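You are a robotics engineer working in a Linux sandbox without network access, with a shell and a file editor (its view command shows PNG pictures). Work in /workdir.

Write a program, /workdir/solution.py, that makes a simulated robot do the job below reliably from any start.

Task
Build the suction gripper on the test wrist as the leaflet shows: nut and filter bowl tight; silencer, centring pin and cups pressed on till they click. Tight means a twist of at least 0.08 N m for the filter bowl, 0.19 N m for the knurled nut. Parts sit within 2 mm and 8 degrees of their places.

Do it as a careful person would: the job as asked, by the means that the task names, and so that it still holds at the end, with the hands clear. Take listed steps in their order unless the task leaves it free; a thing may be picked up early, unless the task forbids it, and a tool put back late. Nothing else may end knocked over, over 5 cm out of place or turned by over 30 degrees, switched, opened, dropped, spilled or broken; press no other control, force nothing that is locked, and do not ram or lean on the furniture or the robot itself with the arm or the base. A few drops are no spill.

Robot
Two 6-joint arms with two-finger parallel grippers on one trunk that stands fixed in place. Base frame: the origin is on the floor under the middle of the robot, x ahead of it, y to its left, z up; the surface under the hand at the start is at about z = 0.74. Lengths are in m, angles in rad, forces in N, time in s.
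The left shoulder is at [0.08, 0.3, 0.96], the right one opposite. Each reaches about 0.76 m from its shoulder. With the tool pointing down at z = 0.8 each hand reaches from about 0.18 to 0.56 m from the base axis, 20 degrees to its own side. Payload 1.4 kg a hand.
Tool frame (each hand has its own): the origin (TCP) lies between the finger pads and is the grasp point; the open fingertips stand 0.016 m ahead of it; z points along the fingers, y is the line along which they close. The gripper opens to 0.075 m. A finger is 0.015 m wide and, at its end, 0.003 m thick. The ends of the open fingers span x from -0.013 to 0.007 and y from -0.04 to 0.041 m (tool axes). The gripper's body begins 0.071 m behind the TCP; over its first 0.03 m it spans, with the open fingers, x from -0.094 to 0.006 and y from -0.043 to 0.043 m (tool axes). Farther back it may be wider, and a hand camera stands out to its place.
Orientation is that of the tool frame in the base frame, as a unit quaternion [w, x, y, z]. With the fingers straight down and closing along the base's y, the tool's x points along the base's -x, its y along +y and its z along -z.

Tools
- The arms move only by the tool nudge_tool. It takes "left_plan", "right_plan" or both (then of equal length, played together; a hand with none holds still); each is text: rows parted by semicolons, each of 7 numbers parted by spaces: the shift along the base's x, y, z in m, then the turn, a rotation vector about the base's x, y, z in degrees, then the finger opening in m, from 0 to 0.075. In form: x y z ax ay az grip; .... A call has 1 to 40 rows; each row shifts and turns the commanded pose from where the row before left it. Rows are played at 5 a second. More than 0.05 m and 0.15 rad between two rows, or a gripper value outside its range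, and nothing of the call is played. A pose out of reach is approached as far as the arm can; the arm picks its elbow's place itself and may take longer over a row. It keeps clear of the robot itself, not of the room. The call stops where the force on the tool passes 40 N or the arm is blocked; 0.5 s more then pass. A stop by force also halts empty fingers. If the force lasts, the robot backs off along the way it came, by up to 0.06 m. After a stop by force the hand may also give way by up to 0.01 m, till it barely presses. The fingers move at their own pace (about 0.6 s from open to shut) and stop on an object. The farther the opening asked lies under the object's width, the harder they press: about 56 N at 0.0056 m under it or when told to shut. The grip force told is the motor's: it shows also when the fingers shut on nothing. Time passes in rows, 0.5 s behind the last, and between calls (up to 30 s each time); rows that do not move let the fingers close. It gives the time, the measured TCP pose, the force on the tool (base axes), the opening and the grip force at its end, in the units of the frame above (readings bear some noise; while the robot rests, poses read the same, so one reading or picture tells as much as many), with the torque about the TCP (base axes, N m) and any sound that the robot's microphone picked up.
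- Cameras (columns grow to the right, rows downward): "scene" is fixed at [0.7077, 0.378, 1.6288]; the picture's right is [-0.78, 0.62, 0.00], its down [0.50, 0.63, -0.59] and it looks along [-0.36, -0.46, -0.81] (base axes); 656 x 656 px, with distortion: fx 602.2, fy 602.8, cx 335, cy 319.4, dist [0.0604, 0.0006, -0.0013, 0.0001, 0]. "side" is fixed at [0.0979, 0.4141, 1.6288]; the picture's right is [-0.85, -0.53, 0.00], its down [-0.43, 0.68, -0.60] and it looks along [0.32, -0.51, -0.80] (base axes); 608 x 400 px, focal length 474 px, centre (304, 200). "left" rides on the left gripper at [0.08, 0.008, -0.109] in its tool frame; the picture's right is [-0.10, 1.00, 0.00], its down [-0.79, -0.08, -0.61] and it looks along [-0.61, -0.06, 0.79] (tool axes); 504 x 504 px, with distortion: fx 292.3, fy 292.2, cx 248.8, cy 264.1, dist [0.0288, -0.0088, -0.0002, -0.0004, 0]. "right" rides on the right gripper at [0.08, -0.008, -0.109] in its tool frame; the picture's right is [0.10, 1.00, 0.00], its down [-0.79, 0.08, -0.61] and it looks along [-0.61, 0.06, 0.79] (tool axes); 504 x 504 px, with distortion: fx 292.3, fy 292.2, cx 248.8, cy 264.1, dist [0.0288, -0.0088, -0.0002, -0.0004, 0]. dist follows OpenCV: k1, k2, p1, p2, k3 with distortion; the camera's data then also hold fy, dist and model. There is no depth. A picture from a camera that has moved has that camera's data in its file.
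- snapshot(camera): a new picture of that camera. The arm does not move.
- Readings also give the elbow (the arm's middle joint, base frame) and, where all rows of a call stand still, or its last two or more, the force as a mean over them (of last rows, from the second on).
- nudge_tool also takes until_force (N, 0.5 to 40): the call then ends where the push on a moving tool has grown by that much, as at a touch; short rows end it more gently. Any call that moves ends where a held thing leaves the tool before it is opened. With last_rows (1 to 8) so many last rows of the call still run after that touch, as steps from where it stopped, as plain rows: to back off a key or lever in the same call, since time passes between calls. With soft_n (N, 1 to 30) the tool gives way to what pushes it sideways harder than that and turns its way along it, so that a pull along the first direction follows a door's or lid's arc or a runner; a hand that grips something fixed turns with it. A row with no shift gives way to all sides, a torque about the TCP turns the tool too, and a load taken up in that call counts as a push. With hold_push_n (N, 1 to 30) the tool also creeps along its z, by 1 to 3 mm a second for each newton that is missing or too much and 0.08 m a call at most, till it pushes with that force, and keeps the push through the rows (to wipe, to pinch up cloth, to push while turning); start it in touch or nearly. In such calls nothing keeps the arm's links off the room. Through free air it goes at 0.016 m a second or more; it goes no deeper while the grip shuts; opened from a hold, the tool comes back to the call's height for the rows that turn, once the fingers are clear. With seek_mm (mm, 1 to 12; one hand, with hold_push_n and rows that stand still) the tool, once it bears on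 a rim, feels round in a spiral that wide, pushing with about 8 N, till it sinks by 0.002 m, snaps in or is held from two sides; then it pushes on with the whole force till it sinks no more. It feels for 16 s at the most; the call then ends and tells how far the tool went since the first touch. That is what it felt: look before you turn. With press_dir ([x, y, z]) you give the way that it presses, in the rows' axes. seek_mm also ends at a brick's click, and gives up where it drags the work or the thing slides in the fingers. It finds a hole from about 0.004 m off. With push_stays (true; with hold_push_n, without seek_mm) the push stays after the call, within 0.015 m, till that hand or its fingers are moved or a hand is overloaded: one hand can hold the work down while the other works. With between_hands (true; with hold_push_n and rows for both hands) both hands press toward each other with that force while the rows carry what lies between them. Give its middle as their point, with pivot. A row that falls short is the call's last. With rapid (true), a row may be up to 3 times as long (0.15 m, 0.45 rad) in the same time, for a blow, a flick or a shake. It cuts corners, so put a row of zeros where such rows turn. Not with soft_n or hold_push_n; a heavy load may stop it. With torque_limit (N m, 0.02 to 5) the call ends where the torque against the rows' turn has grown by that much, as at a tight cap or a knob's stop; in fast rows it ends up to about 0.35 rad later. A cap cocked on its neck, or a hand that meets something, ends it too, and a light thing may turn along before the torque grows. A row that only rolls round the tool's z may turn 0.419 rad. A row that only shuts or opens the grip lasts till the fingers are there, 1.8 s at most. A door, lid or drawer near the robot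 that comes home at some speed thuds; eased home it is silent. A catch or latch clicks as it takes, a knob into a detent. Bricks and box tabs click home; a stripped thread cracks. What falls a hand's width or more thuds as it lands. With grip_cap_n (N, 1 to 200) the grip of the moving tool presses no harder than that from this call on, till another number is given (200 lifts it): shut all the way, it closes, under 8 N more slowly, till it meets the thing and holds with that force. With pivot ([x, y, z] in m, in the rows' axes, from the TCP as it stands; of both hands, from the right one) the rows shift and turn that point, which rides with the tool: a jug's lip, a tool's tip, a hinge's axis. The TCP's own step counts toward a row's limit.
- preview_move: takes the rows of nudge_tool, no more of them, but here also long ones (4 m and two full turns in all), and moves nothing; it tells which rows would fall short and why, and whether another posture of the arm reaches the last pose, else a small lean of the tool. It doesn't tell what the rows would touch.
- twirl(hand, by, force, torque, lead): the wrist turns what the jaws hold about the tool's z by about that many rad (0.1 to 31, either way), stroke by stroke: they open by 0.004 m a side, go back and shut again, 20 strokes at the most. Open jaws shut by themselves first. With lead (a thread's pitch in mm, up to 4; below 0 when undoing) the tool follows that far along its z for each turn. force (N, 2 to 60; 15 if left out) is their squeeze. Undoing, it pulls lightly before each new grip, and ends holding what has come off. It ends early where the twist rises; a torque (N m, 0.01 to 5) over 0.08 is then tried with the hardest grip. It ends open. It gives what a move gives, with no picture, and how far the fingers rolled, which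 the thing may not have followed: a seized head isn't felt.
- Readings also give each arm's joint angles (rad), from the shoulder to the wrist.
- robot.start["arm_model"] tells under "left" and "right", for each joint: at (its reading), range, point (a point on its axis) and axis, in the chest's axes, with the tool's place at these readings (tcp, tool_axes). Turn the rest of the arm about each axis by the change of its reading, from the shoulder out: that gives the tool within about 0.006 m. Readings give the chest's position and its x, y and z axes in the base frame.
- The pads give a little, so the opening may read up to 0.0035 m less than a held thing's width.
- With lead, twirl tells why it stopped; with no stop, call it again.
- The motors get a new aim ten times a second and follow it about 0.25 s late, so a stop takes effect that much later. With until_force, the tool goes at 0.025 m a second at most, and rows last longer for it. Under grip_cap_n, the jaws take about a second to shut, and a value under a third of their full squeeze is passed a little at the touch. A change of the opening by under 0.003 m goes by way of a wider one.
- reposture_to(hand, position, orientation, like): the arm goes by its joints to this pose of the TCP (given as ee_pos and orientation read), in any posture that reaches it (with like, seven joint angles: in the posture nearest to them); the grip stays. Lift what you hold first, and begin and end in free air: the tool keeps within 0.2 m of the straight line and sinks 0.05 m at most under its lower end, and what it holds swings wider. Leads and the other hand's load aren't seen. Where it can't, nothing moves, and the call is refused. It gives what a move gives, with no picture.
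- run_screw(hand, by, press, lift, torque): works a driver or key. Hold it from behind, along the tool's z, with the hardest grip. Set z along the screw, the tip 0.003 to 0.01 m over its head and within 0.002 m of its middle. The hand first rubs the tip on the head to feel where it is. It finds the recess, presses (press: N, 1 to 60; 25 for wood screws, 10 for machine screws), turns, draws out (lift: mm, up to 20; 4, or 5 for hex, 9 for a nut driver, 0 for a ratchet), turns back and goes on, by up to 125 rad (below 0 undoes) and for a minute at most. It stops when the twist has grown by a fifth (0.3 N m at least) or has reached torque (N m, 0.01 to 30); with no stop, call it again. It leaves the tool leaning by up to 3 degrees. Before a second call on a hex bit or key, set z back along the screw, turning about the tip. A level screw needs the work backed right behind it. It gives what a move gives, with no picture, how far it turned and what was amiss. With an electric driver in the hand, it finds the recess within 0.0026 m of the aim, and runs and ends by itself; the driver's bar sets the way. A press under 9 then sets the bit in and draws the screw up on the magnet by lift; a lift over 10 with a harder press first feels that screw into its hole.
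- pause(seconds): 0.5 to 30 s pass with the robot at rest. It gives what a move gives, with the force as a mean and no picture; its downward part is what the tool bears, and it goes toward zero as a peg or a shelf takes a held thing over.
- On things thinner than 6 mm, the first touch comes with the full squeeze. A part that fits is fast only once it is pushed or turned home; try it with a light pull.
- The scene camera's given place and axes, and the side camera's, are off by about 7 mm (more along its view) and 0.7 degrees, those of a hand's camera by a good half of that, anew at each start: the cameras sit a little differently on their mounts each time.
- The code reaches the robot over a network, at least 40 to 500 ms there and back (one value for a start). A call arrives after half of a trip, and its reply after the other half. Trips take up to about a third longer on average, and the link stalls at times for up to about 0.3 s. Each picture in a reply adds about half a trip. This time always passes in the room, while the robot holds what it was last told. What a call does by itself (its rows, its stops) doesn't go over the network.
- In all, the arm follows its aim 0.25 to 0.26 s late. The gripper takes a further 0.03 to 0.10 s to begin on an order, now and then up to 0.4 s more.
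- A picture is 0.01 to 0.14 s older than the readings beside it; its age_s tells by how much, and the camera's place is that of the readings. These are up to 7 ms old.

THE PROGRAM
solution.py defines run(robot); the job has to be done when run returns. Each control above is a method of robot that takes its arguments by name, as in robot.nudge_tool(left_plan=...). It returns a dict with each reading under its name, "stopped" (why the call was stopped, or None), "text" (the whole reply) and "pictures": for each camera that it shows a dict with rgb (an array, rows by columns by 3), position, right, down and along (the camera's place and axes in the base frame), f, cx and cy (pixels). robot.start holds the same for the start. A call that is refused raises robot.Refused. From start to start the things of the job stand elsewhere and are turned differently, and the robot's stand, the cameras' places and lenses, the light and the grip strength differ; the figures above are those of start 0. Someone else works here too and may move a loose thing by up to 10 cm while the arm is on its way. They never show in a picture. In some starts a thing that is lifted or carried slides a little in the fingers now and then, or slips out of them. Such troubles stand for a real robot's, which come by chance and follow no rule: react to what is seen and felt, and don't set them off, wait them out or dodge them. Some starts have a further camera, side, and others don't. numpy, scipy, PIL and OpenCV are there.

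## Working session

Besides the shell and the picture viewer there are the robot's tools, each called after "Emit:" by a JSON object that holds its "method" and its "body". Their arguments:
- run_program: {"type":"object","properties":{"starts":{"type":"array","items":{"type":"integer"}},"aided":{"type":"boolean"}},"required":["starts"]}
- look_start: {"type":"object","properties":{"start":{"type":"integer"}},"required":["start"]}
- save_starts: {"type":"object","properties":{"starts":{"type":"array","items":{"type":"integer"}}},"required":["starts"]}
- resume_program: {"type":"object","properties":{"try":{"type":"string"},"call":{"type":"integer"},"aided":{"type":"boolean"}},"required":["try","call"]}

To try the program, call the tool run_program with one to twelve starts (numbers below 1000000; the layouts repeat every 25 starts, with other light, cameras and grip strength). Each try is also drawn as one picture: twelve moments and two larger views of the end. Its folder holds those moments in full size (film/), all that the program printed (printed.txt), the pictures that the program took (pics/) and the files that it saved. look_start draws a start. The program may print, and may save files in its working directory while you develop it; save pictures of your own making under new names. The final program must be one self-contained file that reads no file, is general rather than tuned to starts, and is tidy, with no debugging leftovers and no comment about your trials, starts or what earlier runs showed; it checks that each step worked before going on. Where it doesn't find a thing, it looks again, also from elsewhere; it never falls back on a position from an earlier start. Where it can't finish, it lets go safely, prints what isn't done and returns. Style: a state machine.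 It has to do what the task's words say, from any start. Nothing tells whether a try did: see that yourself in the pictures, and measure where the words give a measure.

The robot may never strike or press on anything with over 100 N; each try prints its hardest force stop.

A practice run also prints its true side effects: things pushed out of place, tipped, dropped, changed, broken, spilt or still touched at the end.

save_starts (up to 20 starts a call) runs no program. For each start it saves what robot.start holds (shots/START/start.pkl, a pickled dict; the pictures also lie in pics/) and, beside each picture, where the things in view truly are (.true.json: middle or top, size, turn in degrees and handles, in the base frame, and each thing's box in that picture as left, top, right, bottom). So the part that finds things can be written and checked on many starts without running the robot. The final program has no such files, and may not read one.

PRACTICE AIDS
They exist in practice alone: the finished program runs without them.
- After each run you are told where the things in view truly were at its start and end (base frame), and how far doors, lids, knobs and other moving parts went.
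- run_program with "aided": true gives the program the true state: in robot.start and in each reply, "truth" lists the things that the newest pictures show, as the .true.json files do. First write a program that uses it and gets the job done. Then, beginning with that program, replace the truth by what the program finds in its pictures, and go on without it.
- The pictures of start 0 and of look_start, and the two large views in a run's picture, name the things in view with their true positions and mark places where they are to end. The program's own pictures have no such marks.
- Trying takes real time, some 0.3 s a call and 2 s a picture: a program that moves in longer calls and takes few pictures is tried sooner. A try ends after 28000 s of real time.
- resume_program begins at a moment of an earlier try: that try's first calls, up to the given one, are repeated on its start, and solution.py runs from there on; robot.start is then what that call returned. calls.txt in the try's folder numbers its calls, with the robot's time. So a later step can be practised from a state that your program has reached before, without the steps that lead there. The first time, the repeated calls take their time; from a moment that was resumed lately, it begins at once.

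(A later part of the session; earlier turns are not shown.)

Emit:
{"method": "run_program", "body": {"starts": [51,52,57,64], "aided": true}}

```text
start 51: the program ran to its end; ended at 1688 s after 874 calls; force stops 0; side effects: none; picture: runs/027_start51/film.png
truly, at the start (base frame, m): coupling middle [0.312, -0.195, 0.749], turned 180.0 degrees; ejector body middle [0.54, -0.04, 0.762], turned 9.0 degrees; nozzle cartridge middle [0.623, -0.51, 0.755], turned 47.0 degrees; filter element middle [0.375, -0.264, 0.75], turned 100.0 degrees; manifold middle [0.378, 0.006, 0.746], turned -112.0 degrees; keeper plate middle [0.556, -0.15, 0.744], turned -70.0 degrees; cup stem middle [0.589, -0.324, 0.762], turned -99.0 degrees; cup stem middle [0.269, -0.333, 0.762], turned -139.0 degrees; cup stem middle [0.604, -0.563, 0.762], turned -57.0 degrees; cup stem middle [0.559, -0.366, 0.747], turned 142.0 degrees; silencer middle [0.28, -0.404, 0.754], turned 102.0 degrees; filter bowl middle [0.283, -0.539, 0.757], turned 123.0 degrees; knurled nut middle [0.458, -0.2, 0.751], turned -171.0 degrees; centring pin middle [0.434, -0.548, 0.752], turned -23.0 degrees; suction cup middle [0.4, -0.22, 0.751], turned -5.0 degrees; suction cup middle [0.441, -0.489, 0.751], turned -76.0 degrees
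truly, at the end (base frame, m): coupling middle [0.493, -0.303, 0.804], turned -92.0 degrees; ejector body middle [0.493, -0.303, 0.829], turned -93.0 degrees; nozzle cartridge middle [0.49, -0.359, 0.83], turned 60.0 degrees; filter element middle [0.496, -0.248, 0.845], turned 99.0 degrees; manifold middle [0.493, -0.303, 0.835], turned -93.0 degrees; keeper plate middle [0.493, -0.303, 0.848], turned -94.0 degrees; cup stem middle [0.52, -0.279, 0.853], turned -127.0 degrees; cup stem middle [0.517, -0.33, 0.853], turned -105.0 degrees; cup stem middle [0.466, -0.327, 0.853], turned -38.0 degrees; cup stem middle [0.469, -0.276, 0.853], turned 52.0 degrees; silencer middle [0.491, -0.359, 0.843], turned 154.0 degrees; filter bowl middle [0.496, -0.247, 0.846], turned -174.0 degrees; knurled nut middle [0.493, -0.303, 0.863], turned 3.0 degrees; centring pin middle [0.493, -0.303, 0.889], turned 17.0 degrees; suction cup middle [0.469, -0.276, 0.878], turned -62.0 degrees; suction cup middle [0.52, -0.279, 0.878], turned -34.0 degrees
The suction gripper is built.
calls 874 sim 1688.0 cpu 305

start 52: the program ran to its end; ended at 2124 s after 870 calls; force stops 0; side effects: none; picture: runs/027_start52/film.png
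truly, at the start (base frame, m): coupling middle [0.478, -0.052, 0.749], turned 158.0 degrees; ejector body middle [0.59, -0.04, 0.762], turned 67.0 degrees; nozzle cartridge middle [0.345, -0.375, 0.755], turned -135.0 degrees; filter element middle [0.306, -0.353, 0.75], turned 160.0 degrees; manifold middle [0.299, 0.124, 0.746], turned 42.0 degrees; keeper plate middle [0.613, 0.11, 0.744], turned -26.0 degrees; cup stem middle [0.32, -0.204, 0.762], turned 88.0 degrees; cup stem middle [0.298, -0.404, 0.762], turned -52.0 degrees; cup stem middle [0.278, -0.215, 0.762], turned -116.0 degrees; cup stem middle [0.6, -0.208, 0.762], turned -115.0 degrees; silencer middle [0.434, -0.354, 0.754], turned 11.0 degrees; filter bowl middle [0.387, -0.271, 0.757], turned -43.0 degrees; knurled nut middle [0.49, 0.05, 0.751], turned 20.0 degrees; centring pin middle [0.382, -0.501, 0.752], turned -133.0 degrees; suction cup middle [0.259, -0.485, 0.751], turned 35.0 degrees; suction cup middle [0.581, -0.269, 0.751], turned -37.0 degrees
truly, at the end (base frame, m): coupling middle [0.493, -0.203, 0.804], turned -92.0 degrees; ejector body middle [0.493, -0.203, 0.829], turned -93.0 degrees; filter element middle [0.496, -0.147, 0.845], turned -144.0 degrees; manifold middle [0.493, -0.203, 0.835], turned -94.0 degrees; keeper plate middle [0.493, -0.203, 0.848], turned -94.0 degrees; cup stem middle [0.466, -0.226, 0.853], turned 75.0 degrees; cup stem middle [0.469, -0.176, 0.853], turned 40.0 degrees; cup stem middle [0.517, -0.23, 0.853], turned -173.0 degrees; cup stem middle [0.52, -0.179, 0.853], turned -128.0 degrees; silencer middle [0.49, -0.259, 0.843], turned 31.0 degrees; filter bowl middle [0.496, -0.147, 0.845], turned -16.0 degrees; knurled nut middle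 [0.493, -0.203, 0.863], turned -139.0 degrees; centring pin middle [0.493, -0.203, 0.889], turned -86.0 degrees; suction cup middle [0.466, -0.227, 0.878], turned 133.0 degrees; suction cup middle [0.517, -0.23, 0.878], turned -97.0 degrees; suction cup middle [0.469, -0.176, 0.878], turned 69.0 degrees
The suction gripper is built.
calls 870 sim 2124.1 cpu 341

start 57: the program ran to its end; ended at 2142 s after 1039 calls; force stops 0; side effects: none; picture: runs/027_start57/film.png
truly, at the start (base frame, m): coupling middle [0.38, -0.118, 0.749], turned 165.0 degrees; ejector body middle [0.433, 0.181, 0.762], turned -138.0 degrees; nozzle cartridge middle [0.476, -0.403, 0.755], turned -29.0 degrees; filter element middle [0.625, -0.018, 0.75], turned 73.0 degrees; manifold middle [0.297, 0.231, 0.746], turned 49.0 degrees; keeper plate middle [0.569, 0.156, 0.744], turned 0.0 degrees; cup stem middle [0.523, -0.118, 0.751], turned 11.0 degrees; cup stem middle [0.327, -0.256, 0.762], turned -69.0 degrees; cup stem middle [0.586, -0.355, 0.762], turned -91.0 degrees; cup stem middle [0.645, -0.102, 0.762], turned -39.0 degrees; silencer middle [0.321, -0.028, 0.754], turned -115.0 degrees; filter bowl middle [0.257, -0.342, 0.757], turned -87.0 degrees; knurled nut middle [0.319, 0.059, 0.751], turned -143.0 degrees; centring pin middle [0.375, -0.249, 0.752], turned -21.0 degrees; suction cup middle [0.287, 0.143, 0.751], turned 149.0 degrees; suction cup middle [0.315, -0.21, 0.751], turned 60.0 degrees
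truly, at the end (base frame, m): coupling middle [0.493, -0.053, 0.804], turned -92.0 degrees; ejector body middle [0.493, -0.053, 0.829], turned -93.0 degrees; nozzle cartridge middle [0.49, -0.109, 0.83], turned 9.0 degrees; filter element middle [0.496, 0.002, 0.845], turned 73.0 degrees; manifold middle [0.493, -0.053, 0.835], turned -92.0 degrees; keeper plate middle [0.493, -0.053, 0.848], turned -93.0 degrees; cup stem middle [0.469, -0.026, 0.853], turned 143.0 degrees; cup stem middle [0.52, -0.029, 0.853], turned -59.0 degrees; cup stem middle [0.466, -0.077, 0.853], turned -59.0 degrees; cup stem middle [0.517, -0.08, 0.853], turned -39.0 degrees; silencer middle [0.49, -0.109, 0.843], turned -161.0 degrees; filter bowl middle [0.496, 0.003, 0.846], turned -1.0 degrees; knurled nut middle [0.493, -0.053, 0.863], turned 63.0 degrees; centring pin middle [0.493, -0.053, 0.889], turned 12.0 degrees; suction cup middle [0.517, -0.08, 0.878], turned 49.0 degrees; suction cup middle [0.469, -0.026, 0.878], turned 7.0 degrees
The suction gripper is built.
calls 1039 sim 2141.4 cpu 384

start 64: the program ran to its end; ended at 2364 s after 993 calls; force stops 0; side effects: none; picture: runs/027_start64/film.png
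truly, at the start (base frame, m): coupling middle [0.347, -0.044, 0.749], turned 96.0 degrees; ejector body middle [0.461, -0.13, 0.762], turned 177.0 degrees; nozzle cartridge middle [0.34, -0.347, 0.755], turned -39.0 degrees; filter element middle [0.352, -0.167, 0.75], turned -14.0 degrees; manifold middle [0.289, 0.111, 0.746], turned 35.0 degrees; keeper plate middle [0.451, 0.16, 0.744], turned 52.0 degrees; cup stem middle [0.332, -0.215, 0.762], turned 105.0 degrees; cup stem middle [0.514, 0.051, 0.762], turned -74.0 degrees; cup stem middle [0.593, -0.105, 0.762], turned 143.0 degrees; cup stem middle [0.601, -0.027, 0.762], turned -110.0 degrees; silencer middle [0.549, 0.102, 0.754], turned 56.0 degrees; filter bowl middle [0.45, -0.2, 0.757], turned 172.0 degrees; knurled nut middle [0.567, 0.21, 0.751], turned -75.0 degrees; centring pin middle [0.414, -0.328, 0.752], turned -155.0 degrees; suction cup middle [0.281, -0.296, 0.751], turned -43.0 degrees; suction cup middle [0.613, -0.39, 0.751], turned 158.0 degrees
truly, at the end (base frame, m): coupling middle [0.493, -0.053, 0.804], turned -92.0 degrees; ejector body middle [0.493, -0.053, 0.829], turned -93.0 degrees; nozzle cartridge middle [0.49, -0.109, 0.83], turned -13.0 degrees; filter element middle [0.496, 0.002, 0.845], turned 9.0 degrees; manifold middle [0.493, -0.053, 0.835], turned -93.0 degrees; keeper plate middle [0.493, -0.053, 0.848], turned -3.0 degrees; cup stem middle [0.466, -0.077, 0.854], turned 98.0 degrees; cup stem middle [0.517, -0.08, 0.853], turned 143.0 degrees; cup stem middle [0.52, -0.029, 0.853], turned 121.0 degrees; cup stem middle [0.469, -0.026, 0.854], turned -82.0 degrees; silencer middle [0.49, -0.109, 0.843], turned -13.0 degrees; filter bowl middle [0.496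, 0.003, 0.846], turned -179.0 degrees; knurled nut middle [0.493, -0.053, 0.863], turned 163.0 degrees; centring pin middle [0.493, -0.053, 0.889], turned -105.0 degrees; suction cup middle [0.52, -0.029, 0.878], turned -85.0 degrees; suction cup middle [0.466, -0.077, 0.878], turned -173.0 degrees
The suction gripper is built.
calls 993 sim 2363.6 cpu 342
```

```bash
cd /workdir; ls runs | tail -8; wc -l src/*.py; for d in runs/027_start*; do echo "== $d"; grep -E "TROUBLE|BUG|# slid" $d/log.txt | cut -c1-160; done
```

```text
026_start78
026_start83
026_start85
026_start87
027_start51
027_start52
027_start57
027_start64
    13 src/00_head.py
    94 src/10_frames.py
   118 src/20_shape.py
   151 src/25_parts.py
   216 src/30_picture.py
   147 src/35_search.py
   100 src/40_kinematics.py
   199 src/50_world.py
   224 src/60_arm.py
   316 src/70_plan.py
    37 src/75_seats.py
   178 src/80_cell.py
   304 src/85_skills.py
   122 src/87_screw.py
   253 src/90_job.py
  2472 total
== runs/027_start51
248 476.1 # slid cart [-1.  -0.   1.1 -0.4 -3.7 -0. ] True
468 884.7 # slid stem [ 0.1  0.2  0.1 -1.2  0.  -3.5] True
780 1519.6 # slid cup [-0.1 -0.  -0.   1.  -0.   3.1] True
== runs/027_start52
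418 995.6 # slid stem [-4.3 -0.1 -5.  -0.4 -2.4  0.1] True
501 1179.0 # slid plat [-1.5 -0.  -0.7 -0.2 -0.2 -0.2] True
== runs/027_start57
192 429.2 # slid body [ 2.   0.2  1.9 -0.4  1.8  0.2] True
220 484.7 # slid elem [-1.2 -0.2 -1.6 -0.2  1.7  0.2] True
== runs/027_start64
529 1233.0 ===== TROUBLE the hand doesn't get down to the cup stem
979 2328.4 # slid cup [ 0.   0.  -0.  -1.6 -0.  -3.6] True
```

```bash
cd /workdir; cat src/00_head.py src/10_frames.py src/20_shape.py src/25_parts.py
```

```text
import contextlib
import functools
import itertools

import cv2
import numpy as np
from scipy.linalg import block_diag
from scipy.spatial import ConvexHull
from scipy.spatial.transform import Rotation

PIXEL_ORIGIN = 0.5
FAINT_EDGE = 0.05
EDGE_NOISE = 1.0
# ---------------------------------------------------------------- frames

MM = 0.001
DEG = np.pi / 180
UP = np.array([0.0, 0.0, 1.0])
TABLE = 0.74


class Trouble(Exception):
    """A step didn't work out."""


def unit(v):
    return v / np.maximum(np.linalg.norm(v, axis=-1, keepdims=True), 1e-12)


def wrap(angle, period=2 * np.pi):
    return (angle + period / 2) % period - period / 2


def rotation(vector):
    return cv2.Rodrigues(np.array(vector, float))[0]


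def rotation_vector(matrix):
    return Rotation.from_matrix(matrix).as_rotvec()


def frame(position=(0, 0, 0), axes=None, yaw=0.0):
    pose = np.eye(4)
    pose[:3, :3] = rotation(UP * yaw) if axes is None else axes
    pose[:3, 3] = position
    return pose


def inverse(pose):
    return frame(-pose[:3, :3].T @ pose[:3, 3], pose[:3, :3].T)


def apply(pose, points):
    return np.asarray(points) @ pose[:3, :3].T + pose[:3, 3]


def shifted(pose, shift):
    return frame(pose[:3, 3] + shift, pose[:3, :3])


def nudged(pose, step):
    """The pose after a small shift and turn, both in its own axes."""
    return pose @ frame(step[:3], rotation(step[3:]))


def step_between(pose, other):
    relative = inverse(pose) @ other
    return np.r_[relative[:3, 3], rotation_vector(relative[:3, :3])]


def skew(v):
    return np.array([[0, -v[2], v[1]], [v[2], 0, -v[0]], [-v[1], v[0], 0]])


def adjoint(pose):
    """Takes a small step in the pose's own axes to the same step in the outer frame."""
    axes = pose[:3, :3]
    return np.block([[axes, skew(pose[:3, 3]) @ axes], [np.zeros((3, 3)), axes]])


def yaw_of(pose):
    return np.arctan2(pose[1, 0] - pose[0, 1], pose[0, 0] + pose[1, 1])


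def lean_of(pose):
    return np.arccos(np.clip(pose[2, 2], -1, 1))


def stands(pose):
    return pose[2, 2] > 0.95


def spread(shift, turn):
    """Covariance of a small step, from deviations in mm and degrees."""
    return np.diag(np.r_[np.broadcast_to(shift, 3) * MM, np.broadcast_to(turn, 3) * DEG] ** 2)


def in_own_axes(pose, covariance):
    """The covariance of a step in the outer frame's axes, in those of the pose."""
    axes = np.kron(np.eye(2), pose[:3, :3])
    return axes.T @ covariance @ axes


def about(point, covariance):
    """The covariance of a step whose turns go round the point instead of the origin."""
    return adjoint(frame(point)) @ covariance @ adjoint(frame(point)).T

# ---------------------------------------------------------------- solid models

FACES = 20


def circle(radius, at=(0, 0), count=None, start=0.0, sweep=2 * np.pi):
    count = count or int(np.clip(5 * radius, 14, 80))
    angles = start + sweep * (np.arange(count) + 0.5) / count
    return np.c_[np.cos(angles), np.sin(angles)] * radius + at


def rounded_box(half_x, half_y, radius):
    corners = [(1, 1), (-1, 1), (-1, -1), (1, -1)]
    angles = np.linspace(0, np.pi / 2, 4)
    return np.vstack([np.c_[np.cos(angles + k * np.pi / 2), np.sin(angles + k * np.pi / 2)] * radius
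                      + (sx * (half_x - radius), sy * (half_y - radius))
                      for k, (sx, sy) in enumerate(corners)])


def at_height(points, z):
    return np.c_[points, np.full(len(points), float(z))]


class Shape:
    """The edges that a body shows and the convex lumps that it hides things with. Built in mm."""

    def __init__(self, contrast=1.0):
        self.edges, self.walls, self.lumps, self.corners, self.contrast = [], [], [], [], contrast

    def edge(self, points, tangents, weight=1.0):
        self.edges.append(np.c_[points * MM, unit(tangents), np.full(len(points), weight)])
        return self

    def line(self, a, b, weight=1.0, pitch=2.0):
        a, b = np.array(a, float), np.array(b, float)
        count = max(1, int(round(np.linalg.norm(b - a) / pitch)))
        along = (np.arange(count)[:, None] + 0.5) / count
        return self.edge(a + along * (b - a), np.tile(b - a, (count, 1)), weight)

    def ring(self, radius, z, at=(0, 0), weight=1.0):
        points = circle(radius, at)
        return self.edge(at_height(points, z), np.cross(UP, at_height(points - at, 0)), weight)

    def outline(self, polygon, z, weight=1.0):
        for a, b in zip(at_height(polygon, z), np.roll(at_height(polygon, z), -1, axis=0)):
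            self.line(a, b, weight)
        return self

    def lump(self, points):
        planes = ConvexHull(points).equations
        planes = planes[np.unique(planes.round(3) + 0.0, axis=0, return_index=True)[1]]
        self.lumps.append(np.resize(planes * (1, 1, 1, MM), (FACES, 4)))
        self.corners.append(np.asarray(points) * MM)
        return self

    def prism(self, polygon, low, high):
        return self.lump(np.vstack([at_height(polygon, low), at_height(polygon, high)]))

    def turned(self, profile, at=(0, 0), weight=1.0):
        """A body of revolution from (radius, height[, weight of its ring]) corners, bottom up."""
        for corner in profile:
            if corner[2:] != (0,):
                self.ring(corner[0], corner[1], at, weight * (corner[2:] or (1,))[0])
        for (r0, z0, *_), (r1, z1, *_) in zip(profile, profile[1:]):
            if z1 - z0 > 0.2:
                count = max(1, int(round((z1 - z0) / 1.3)))
                along = (np.arange(count) + 0.5) / count
                self.walls += [(at[0] * MM, at[1] * MM, (r0 + s * (r1 - r0)) * MM, (z0 + s * (z1 - z0)) * MM,
                                (r1 - r0) / (z1 - z0), weight) for s in along]
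                self.lump(np.vstack([at_height(circle(r0, at, 16), z0), at_height(circle(r1, at, 16), z1)]))
        return self

    def done(self):
        self.edges = np.vstack(self.edges) if self.edges else np.zeros((0, 7))
        self.walls = np.array(self.walls).reshape(-1, 6)
        self.lumps = np.array(self.lumps)
        self.pieces, self.corners = self.corners, np.vstack(self.corners)
        self.middle = (self.corners.min(0) + self.corners.max(0)) / 2
        self.size = np.linalg.norm(self.corners - self.middle, axis=1).max()
        self.height = self.corners[:, 2].max()
        self.radius = np.linalg.norm(self.corners[:, :2], axis=1).max()
        sides = [self.walls[::3, [0, 1, 3]] + self.walls[::3, 2:3] * (x, y, 0) for x, y in circle(1, count=6)]
        self.skin = np.vstack([self.edges[::3, :3]] + sides)
        return self

    def outline_from(self, eye):
        """Edge points, their tangents and weights, with the round walls' contours as seen from eye."""
        centre, radius, z, slope, weight = self.walls[:, :2], *self.walls[:, 2:].T
        toward = eye[:2] - centre
        cosine = (radius + slope * (eye[2] - z)) / np.maximum(np.linalg.norm(toward, axis=1), 1e-9)
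        rows = [self.edges]
        for side in (-1, 1):
            angle = np.arctan2(toward[:, 1], toward[:, 0]) + side * np.arccos(np.clip(cosine, -1, 1))
            out = np.c_[np.cos(angle), np.sin(angle)]
            rows.append(np.c_[centre + out * radius[:, None], z, unit(np.c_[out * slope[:, None], np.ones(len(z))]),
                              weight * (np.abs(cosine) < 0.98)])
        rows = np.vstack(rows)
        return rows[:, :3], rows[:, 3:6], rows[:, 6]

    def hides(self, eye, points, margin):
        """Which points the body, grown by margin, hides from eye."""
        hidden = np.zeros(len(points), bool)
        rays = points - eye
        along = np.clip(rays @ (self.middle - eye) / (rays ** 2).sum(1), 0, 1)
        near = np.linalg.norm(eye + along[:, None] * rays - self.middle, axis=1) < self.size + max(margin, 0)
        if near.any():
            start = (self.lumps[..., :3] @ eye + self.lumps[..., 3] - margin)[..., None]
            rate = self.lumps[..., :3] @ rays[near].T
            crossing = -start / np.where(np.abs(rate) < 1e-12, 1e-12, rate)
            enter = np.where(rate <= -1e-12, crossing, 0).max(1)
            leave = np.where(rate > -1e-12, crossing, 1).min(1)
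            hidden[near] = (enter < leave).any(0)
        return hidden

    def distance(self, points):
        """About how far the points lie outside the body."""
        return (self.lumps[..., :3] @ points.T + self.lumps[..., 3:]).max(1).min(0)

# ---------------------------------------------------------------- the parts, the fixtures and the hand

MAT = 1.2
DOWNWARD = np.diag([-1.0, 1.0, -1.0])
SQUARE = np.array([(1, 1), (-1, 1), (-1, -1), (1, -1)])
STEM_PLACES = 25.46 * SQUARE
COUPLING_PINS = [(-20, 0), (14, 0)]
EJECTOR_PINS = [(0, -12), (0, 12)]
FILTER_PLACE, NOZZLE_PLACE, DOWEL_PLACE = (-56, 0), (56, 0), (0, -20)


def wrist_shape(foot):
    plate = SQUARE * (55, 49.85)
    shape = Shape().outline(plate, 7.6).outline(plate, foot, 0.5).prism(plate, 0, 7.6)
    for corner in SQUARE * (47, 41.9):
        shape.turned([(3.9, 7.6, 0), (3.9, 10.9)], corner)
    shape.turned([(33, 7.6), (33, 14.6, 0), (35.1, 14.6), (35.1, 22.8), (35.1, 46.3), (31.4, 46.3, 0), (31.4, 55)])
    shape.turned([(3.93, 55), (3.93, 112.4), (3.93, 142.4, 0), (3.1, 145.2)])
    return shape.turned([(2.83, 55), (2.83, 62.7)], DOWEL_PLACE)


def rack_shape(foot):
    shape = Shape().outline(SQUARE * (100, 17), 15).prism(SQUARE * (100, 17), 0, 16)
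    shape.outline(SQUARE * (113, 18), 3, 0.5).prism(SQUARE * (115, 18), 0, 7)
    for k in range(-2, 3):
        shape.ring(5.2, 15, (40 * k, 0), 2)
    return shape


def board_shape(foot):
    """The leaflet's board, which leans back on a stand."""
    low, halfway, top = (np.array([(-211, 0, 2), (211, 0, 2)]) + np.array([0, 0.5, 0.866]) * h for h in (0, 200, 310))
    shape = Shape().line(*low, pitch=3).line(low[0], halfway[0], pitch=3).line(low[1], halfway[1], pitch=3)
    return shape.lump(np.vstack([low, top, low * (1, 1, 0), top * (1, 1, 0)]))


def coupling_shape(foot):
    shape = Shape().turned([(27.8, foot), (27.8, 12)]).ring(4, 12).ring(3, 12, DOWEL_PLACE)
    for place in COUPLING_PINS:
        shape.turned([(3, 12), (3, 19)], place)
    return shape


def ejector_shape(foot):
    outline = rounded_box(72, 18, 7.9)
    shape = Shape().outline(outline, 22).outline(outline, foot, 0.5).prism(outline, 0, 22)
    shape.ring(3.9, 22).ring(5.9, 22, NOZZLE_PLACE)
    for place in COUPLING_PINS:
        shape.ring(2.95, 22, place)
    for place in EJECTOR_PINS:
        shape.turned([(2.5, 22), (2.5, 29)], place)
    return shape.turned([(11, 22), (11, 27.5), (2.75, 27.5), (2.75, 43.8)], FILTER_PLACE)


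def cross_shape(foot, height, bore):
    arc = np.linspace(-np.pi / 4, 3 * np.pi / 4, 11)
    arm = np.vstack([(21.1, 6.96), np.c_[np.cos(arc), np.sin(arc)] * 10 + STEM_PLACES[0], (6.96, 21.1)])
    arms = [arm @ rotation(UP * k * np.pi / 2)[:2, :2].T for k in range(4)]
    shape = Shape().outline(np.vstack(arms), height).outline(np.vstack(arms), foot, 0.5).ring(4, height)
    shape.prism(np.vstack([arm[[0, -1]] for arm in arms]), 0, height)
    for arm, place in zip(arms, STEM_PLACES):
        shape.prism(arm[[0, 1, 3, 5, 7, 9, 11, 12]], 0, height).ring(bore, height, place)
    return shape


def manifold_shape(foot):
    return cross_shape(foot, 12, 4.9).ring(2.5, 12, EJECTOR_PINS[0]).ring(2.5, 12, EJECTOR_PINS[1])


def round_shape(profile, top_bore=0.0, mouth=0.0, contrast=1.0):
    def build(foot):
        shape = Shape(contrast).turned([(profile[0][0], foot)] + profile)
        if top_bore:
            shape.ring(top_bore, profile[-1][1])
        return shape.ring(mouth, 0, weight=np.clip(12 / mouth, 1, 2.5)) if mouth and not foot else shape
    return build


class Kind:
    """A sort of thing: its model, a point of telling colour, where the pads take it (width, heights), after what turn
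    it looks the same and after what turn it can be gripped again. A round one may also lie on its side, at some leans, or
    stand on its head, where the pads take it at the height given as inverted. From its sway it falls back on its foot."""

    def __init__(self, name, build, colour, mark, width=0, heights=(), period=0.0, count=1, square=0.0, weight=0.0,
                 leans=(90,), inverted=None):
        self.name, self.period, self.count, self.square, self.weight = name, period, count, square, weight
        self.standing, self.shape = build(MAT).done(), build(0).done()
        self.colour, self.mark = colour, np.array(mark) * MM
        self.width, self.heights = width * MM, np.array(heights) * MM
        self.flip, self.inverted = frame(UP * self.shape.height, DOWNWARD), inverted and inverted * MM
        self.rests, self.sway = [np.eye(4)], 0.0
        if not period:
            self.rests += [grounded(self.shape, frame(axes=rotation((0, lean * DEG, 0)))) for lean in leans]
            self.rests += [self.flip] * bool(inverted)
            self.sway = np.arctan2(self.shape.walls[0, 2], self.shape.height / 2) / 2

    def settled(self, pose):
        """The pose in which it comes to rest from this one over the table."""
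        sinking = min((lean_of(rest) - lean_of(pose) for rest in self.rests), key=abs)
        return grounded(self.shape, frame(pose[:3, 3], rotation(unit(np.cross(UP, pose[:3, 2])) * sinking) @ pose[:3, :3]))


def grounded(shape, pose):
    return shifted(pose, -UP * apply(pose, shape.corners)[:, 2].min())


WRIST = Kind("test wrist", wrist_shape, "steel", (0, 0, 55), period=2 * np.pi)
RACK = Kind("rack", rack_shape, "steel", (0, 0, 15), period=np.pi)
BOARD = Kind("leaflet", board_shape, "white", (0, 0, 2), period=2 * np.pi)
COUPLING = Kind("coupling", coupling_shape, "red", (0, 10, 12), 56, [4.5, 2.5, 6.5], 2 * np.pi, weight=1.0)
EJECTOR = Kind("ejector body", ejector_shape, "brass", (-56, 0, 27.5), 36, [6, 11], 2 * np.pi, square=np.pi, weight=3.3)
MANIFOLD = Kind("manifold", manifold_shape, "black", (0, 0, 12), 42.2, [6.3], np.pi, square=np.pi / 2, weight=1.0)
KEEPER = Kind("keeper plate", lambda foot: cross_shape(foot, 8, 6), "brass", (0, 0, 8), 42.2, [1.8], np.pi / 2,
              square=np.pi / 2, weight=1.0)
ELEMENT = Kind("filter element", round_shape([(7.5, 20)], 2.9, 2.9), "white", (0, 0, 9), 15, [6, 11])
CARTRIDGE = Kind("nozzle cartridge", round_shape([(5.5, 24.2, 0), (5.7, 24.2, 2), (5.7, 29.2, 0), (5.3, 29.8)]), "green",
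                 (0, 0, 27.5), 11.4, [18])
BOWL = Kind("filter bowl", round_shape([(14.3, 32.7)], mouth=12.3, contrast=0.6), "clear", (0, 0, 16), 28.6, [14], inverted=8)
SILENCER = Kind("silencer", round_shape([(9.65, 27.9)], mouth=6.3), "black", (0, 0, 14), 19.3, [11], inverted=6)
STEM = Kind("cup stem", round_shape([(4.6, 10.5, 0), (7.8, 10.5, 0.5), (7.8, 13.6), (5.95, 13.6, 0), (5.95, 35),
                                     (3.46, 35, 0), (3.46, 44.3)]), "steel", (0, 0, 22), 12, [21], count=4, leans=[95])
NUT = Kind("knurled nut", round_shape([(8.5, 10.8, 0), (12, 10.8), (12, 22)], 4, 4.4), "brass", (0, 0, 11), 24, [10], inverted=2)
PIN = Kind("centring pin", round_shape([(7.4, 12.2), (3, 12.2, 0), (3, 20.4, 0), (0.9, 24)], mouth=4.3), "white", (0, 0, 9), 14.8, [2.5, 6], leans=[90, 117])
CUP = Kind("suction cup", round_shape([(8, 9.1, 0), (13, 12.4), (9.7, 16, 0), (13.85, 22.4)], mouth=3.5), "blue", (0, 0, 14), 27, [8],
           count=4, leans=[67, 76], inverted=2)
PLAIN_TUBES = {BOWL: 12.3 * MM, SILENCER: 6.3 * MM}
FIXTURES, FACING = [WRIST, RACK, BOARD], -np.pi / 2
PARTS = [COUPLING, EJECTOR, ELEMENT, CARTRIDGE, BOWL, SILENCER, MANIFOLD, STEM, KEEPER, NUT, PIN, CUP]

FINGER_Z = np.array([16, 12, 7, 1, -6, -14, -24, -36, -48, -61.5])
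FINGER_FAR = np.array([-4.4, -8.2, -12.7, -17.9, -22.3, -27.5, -33.8, -41.7, -64, -92])
FINGER_NEAR = np.interp(FINGER_Z, [0, 16], [8.3, 6.1])
FINGER_THICK = np.array([2.6, 3, 3.3, 3.6, 4.7, 6.2, 10.5, 15.5, 20.5, 27])


@functools.lru_cache(64)
def hand_shape(opening, camera=True):
    """The gripper in the tool frame, for an opening in mm."""
    shape = Shape()
    far, near = np.c_[FINGER_FAR, 0 * FINGER_Z, FINGER_Z], np.c_[FINGER_NEAR, FINGER_THICK, FINGER_Z]
    corners = np.stack([far, far + near * (0, 1, 0), near, near * (1, 0, 1)], 1)
    for side in (-1, 1):
        outline = (np.vstack([far[7::-1], near[0] * (1, 0, 1), near[:9]]) + (0, opening / 2, 0)) * (1, side, 1)
        for a, b in zip(outline, outline[1:]):
            shape.line(a, b, pitch=1.5)
        for rows in ([0, 3, 5], [5, 9]):
            shape.lump((corners[rows].reshape(-1, 3) + (0, opening / 2, 0)) * (1, side, 1))
    shape.prism(SQUARE * (51, 46) + (-44, 0), -190, FINGER_Z[-1])
    if camera:
        shape.prism(SQUARE * (21, 20) + (86, 0), -138, -100).prism(SQUARE * (35, 12) + (35, 0), -130, -104)
    return shape.done()
```

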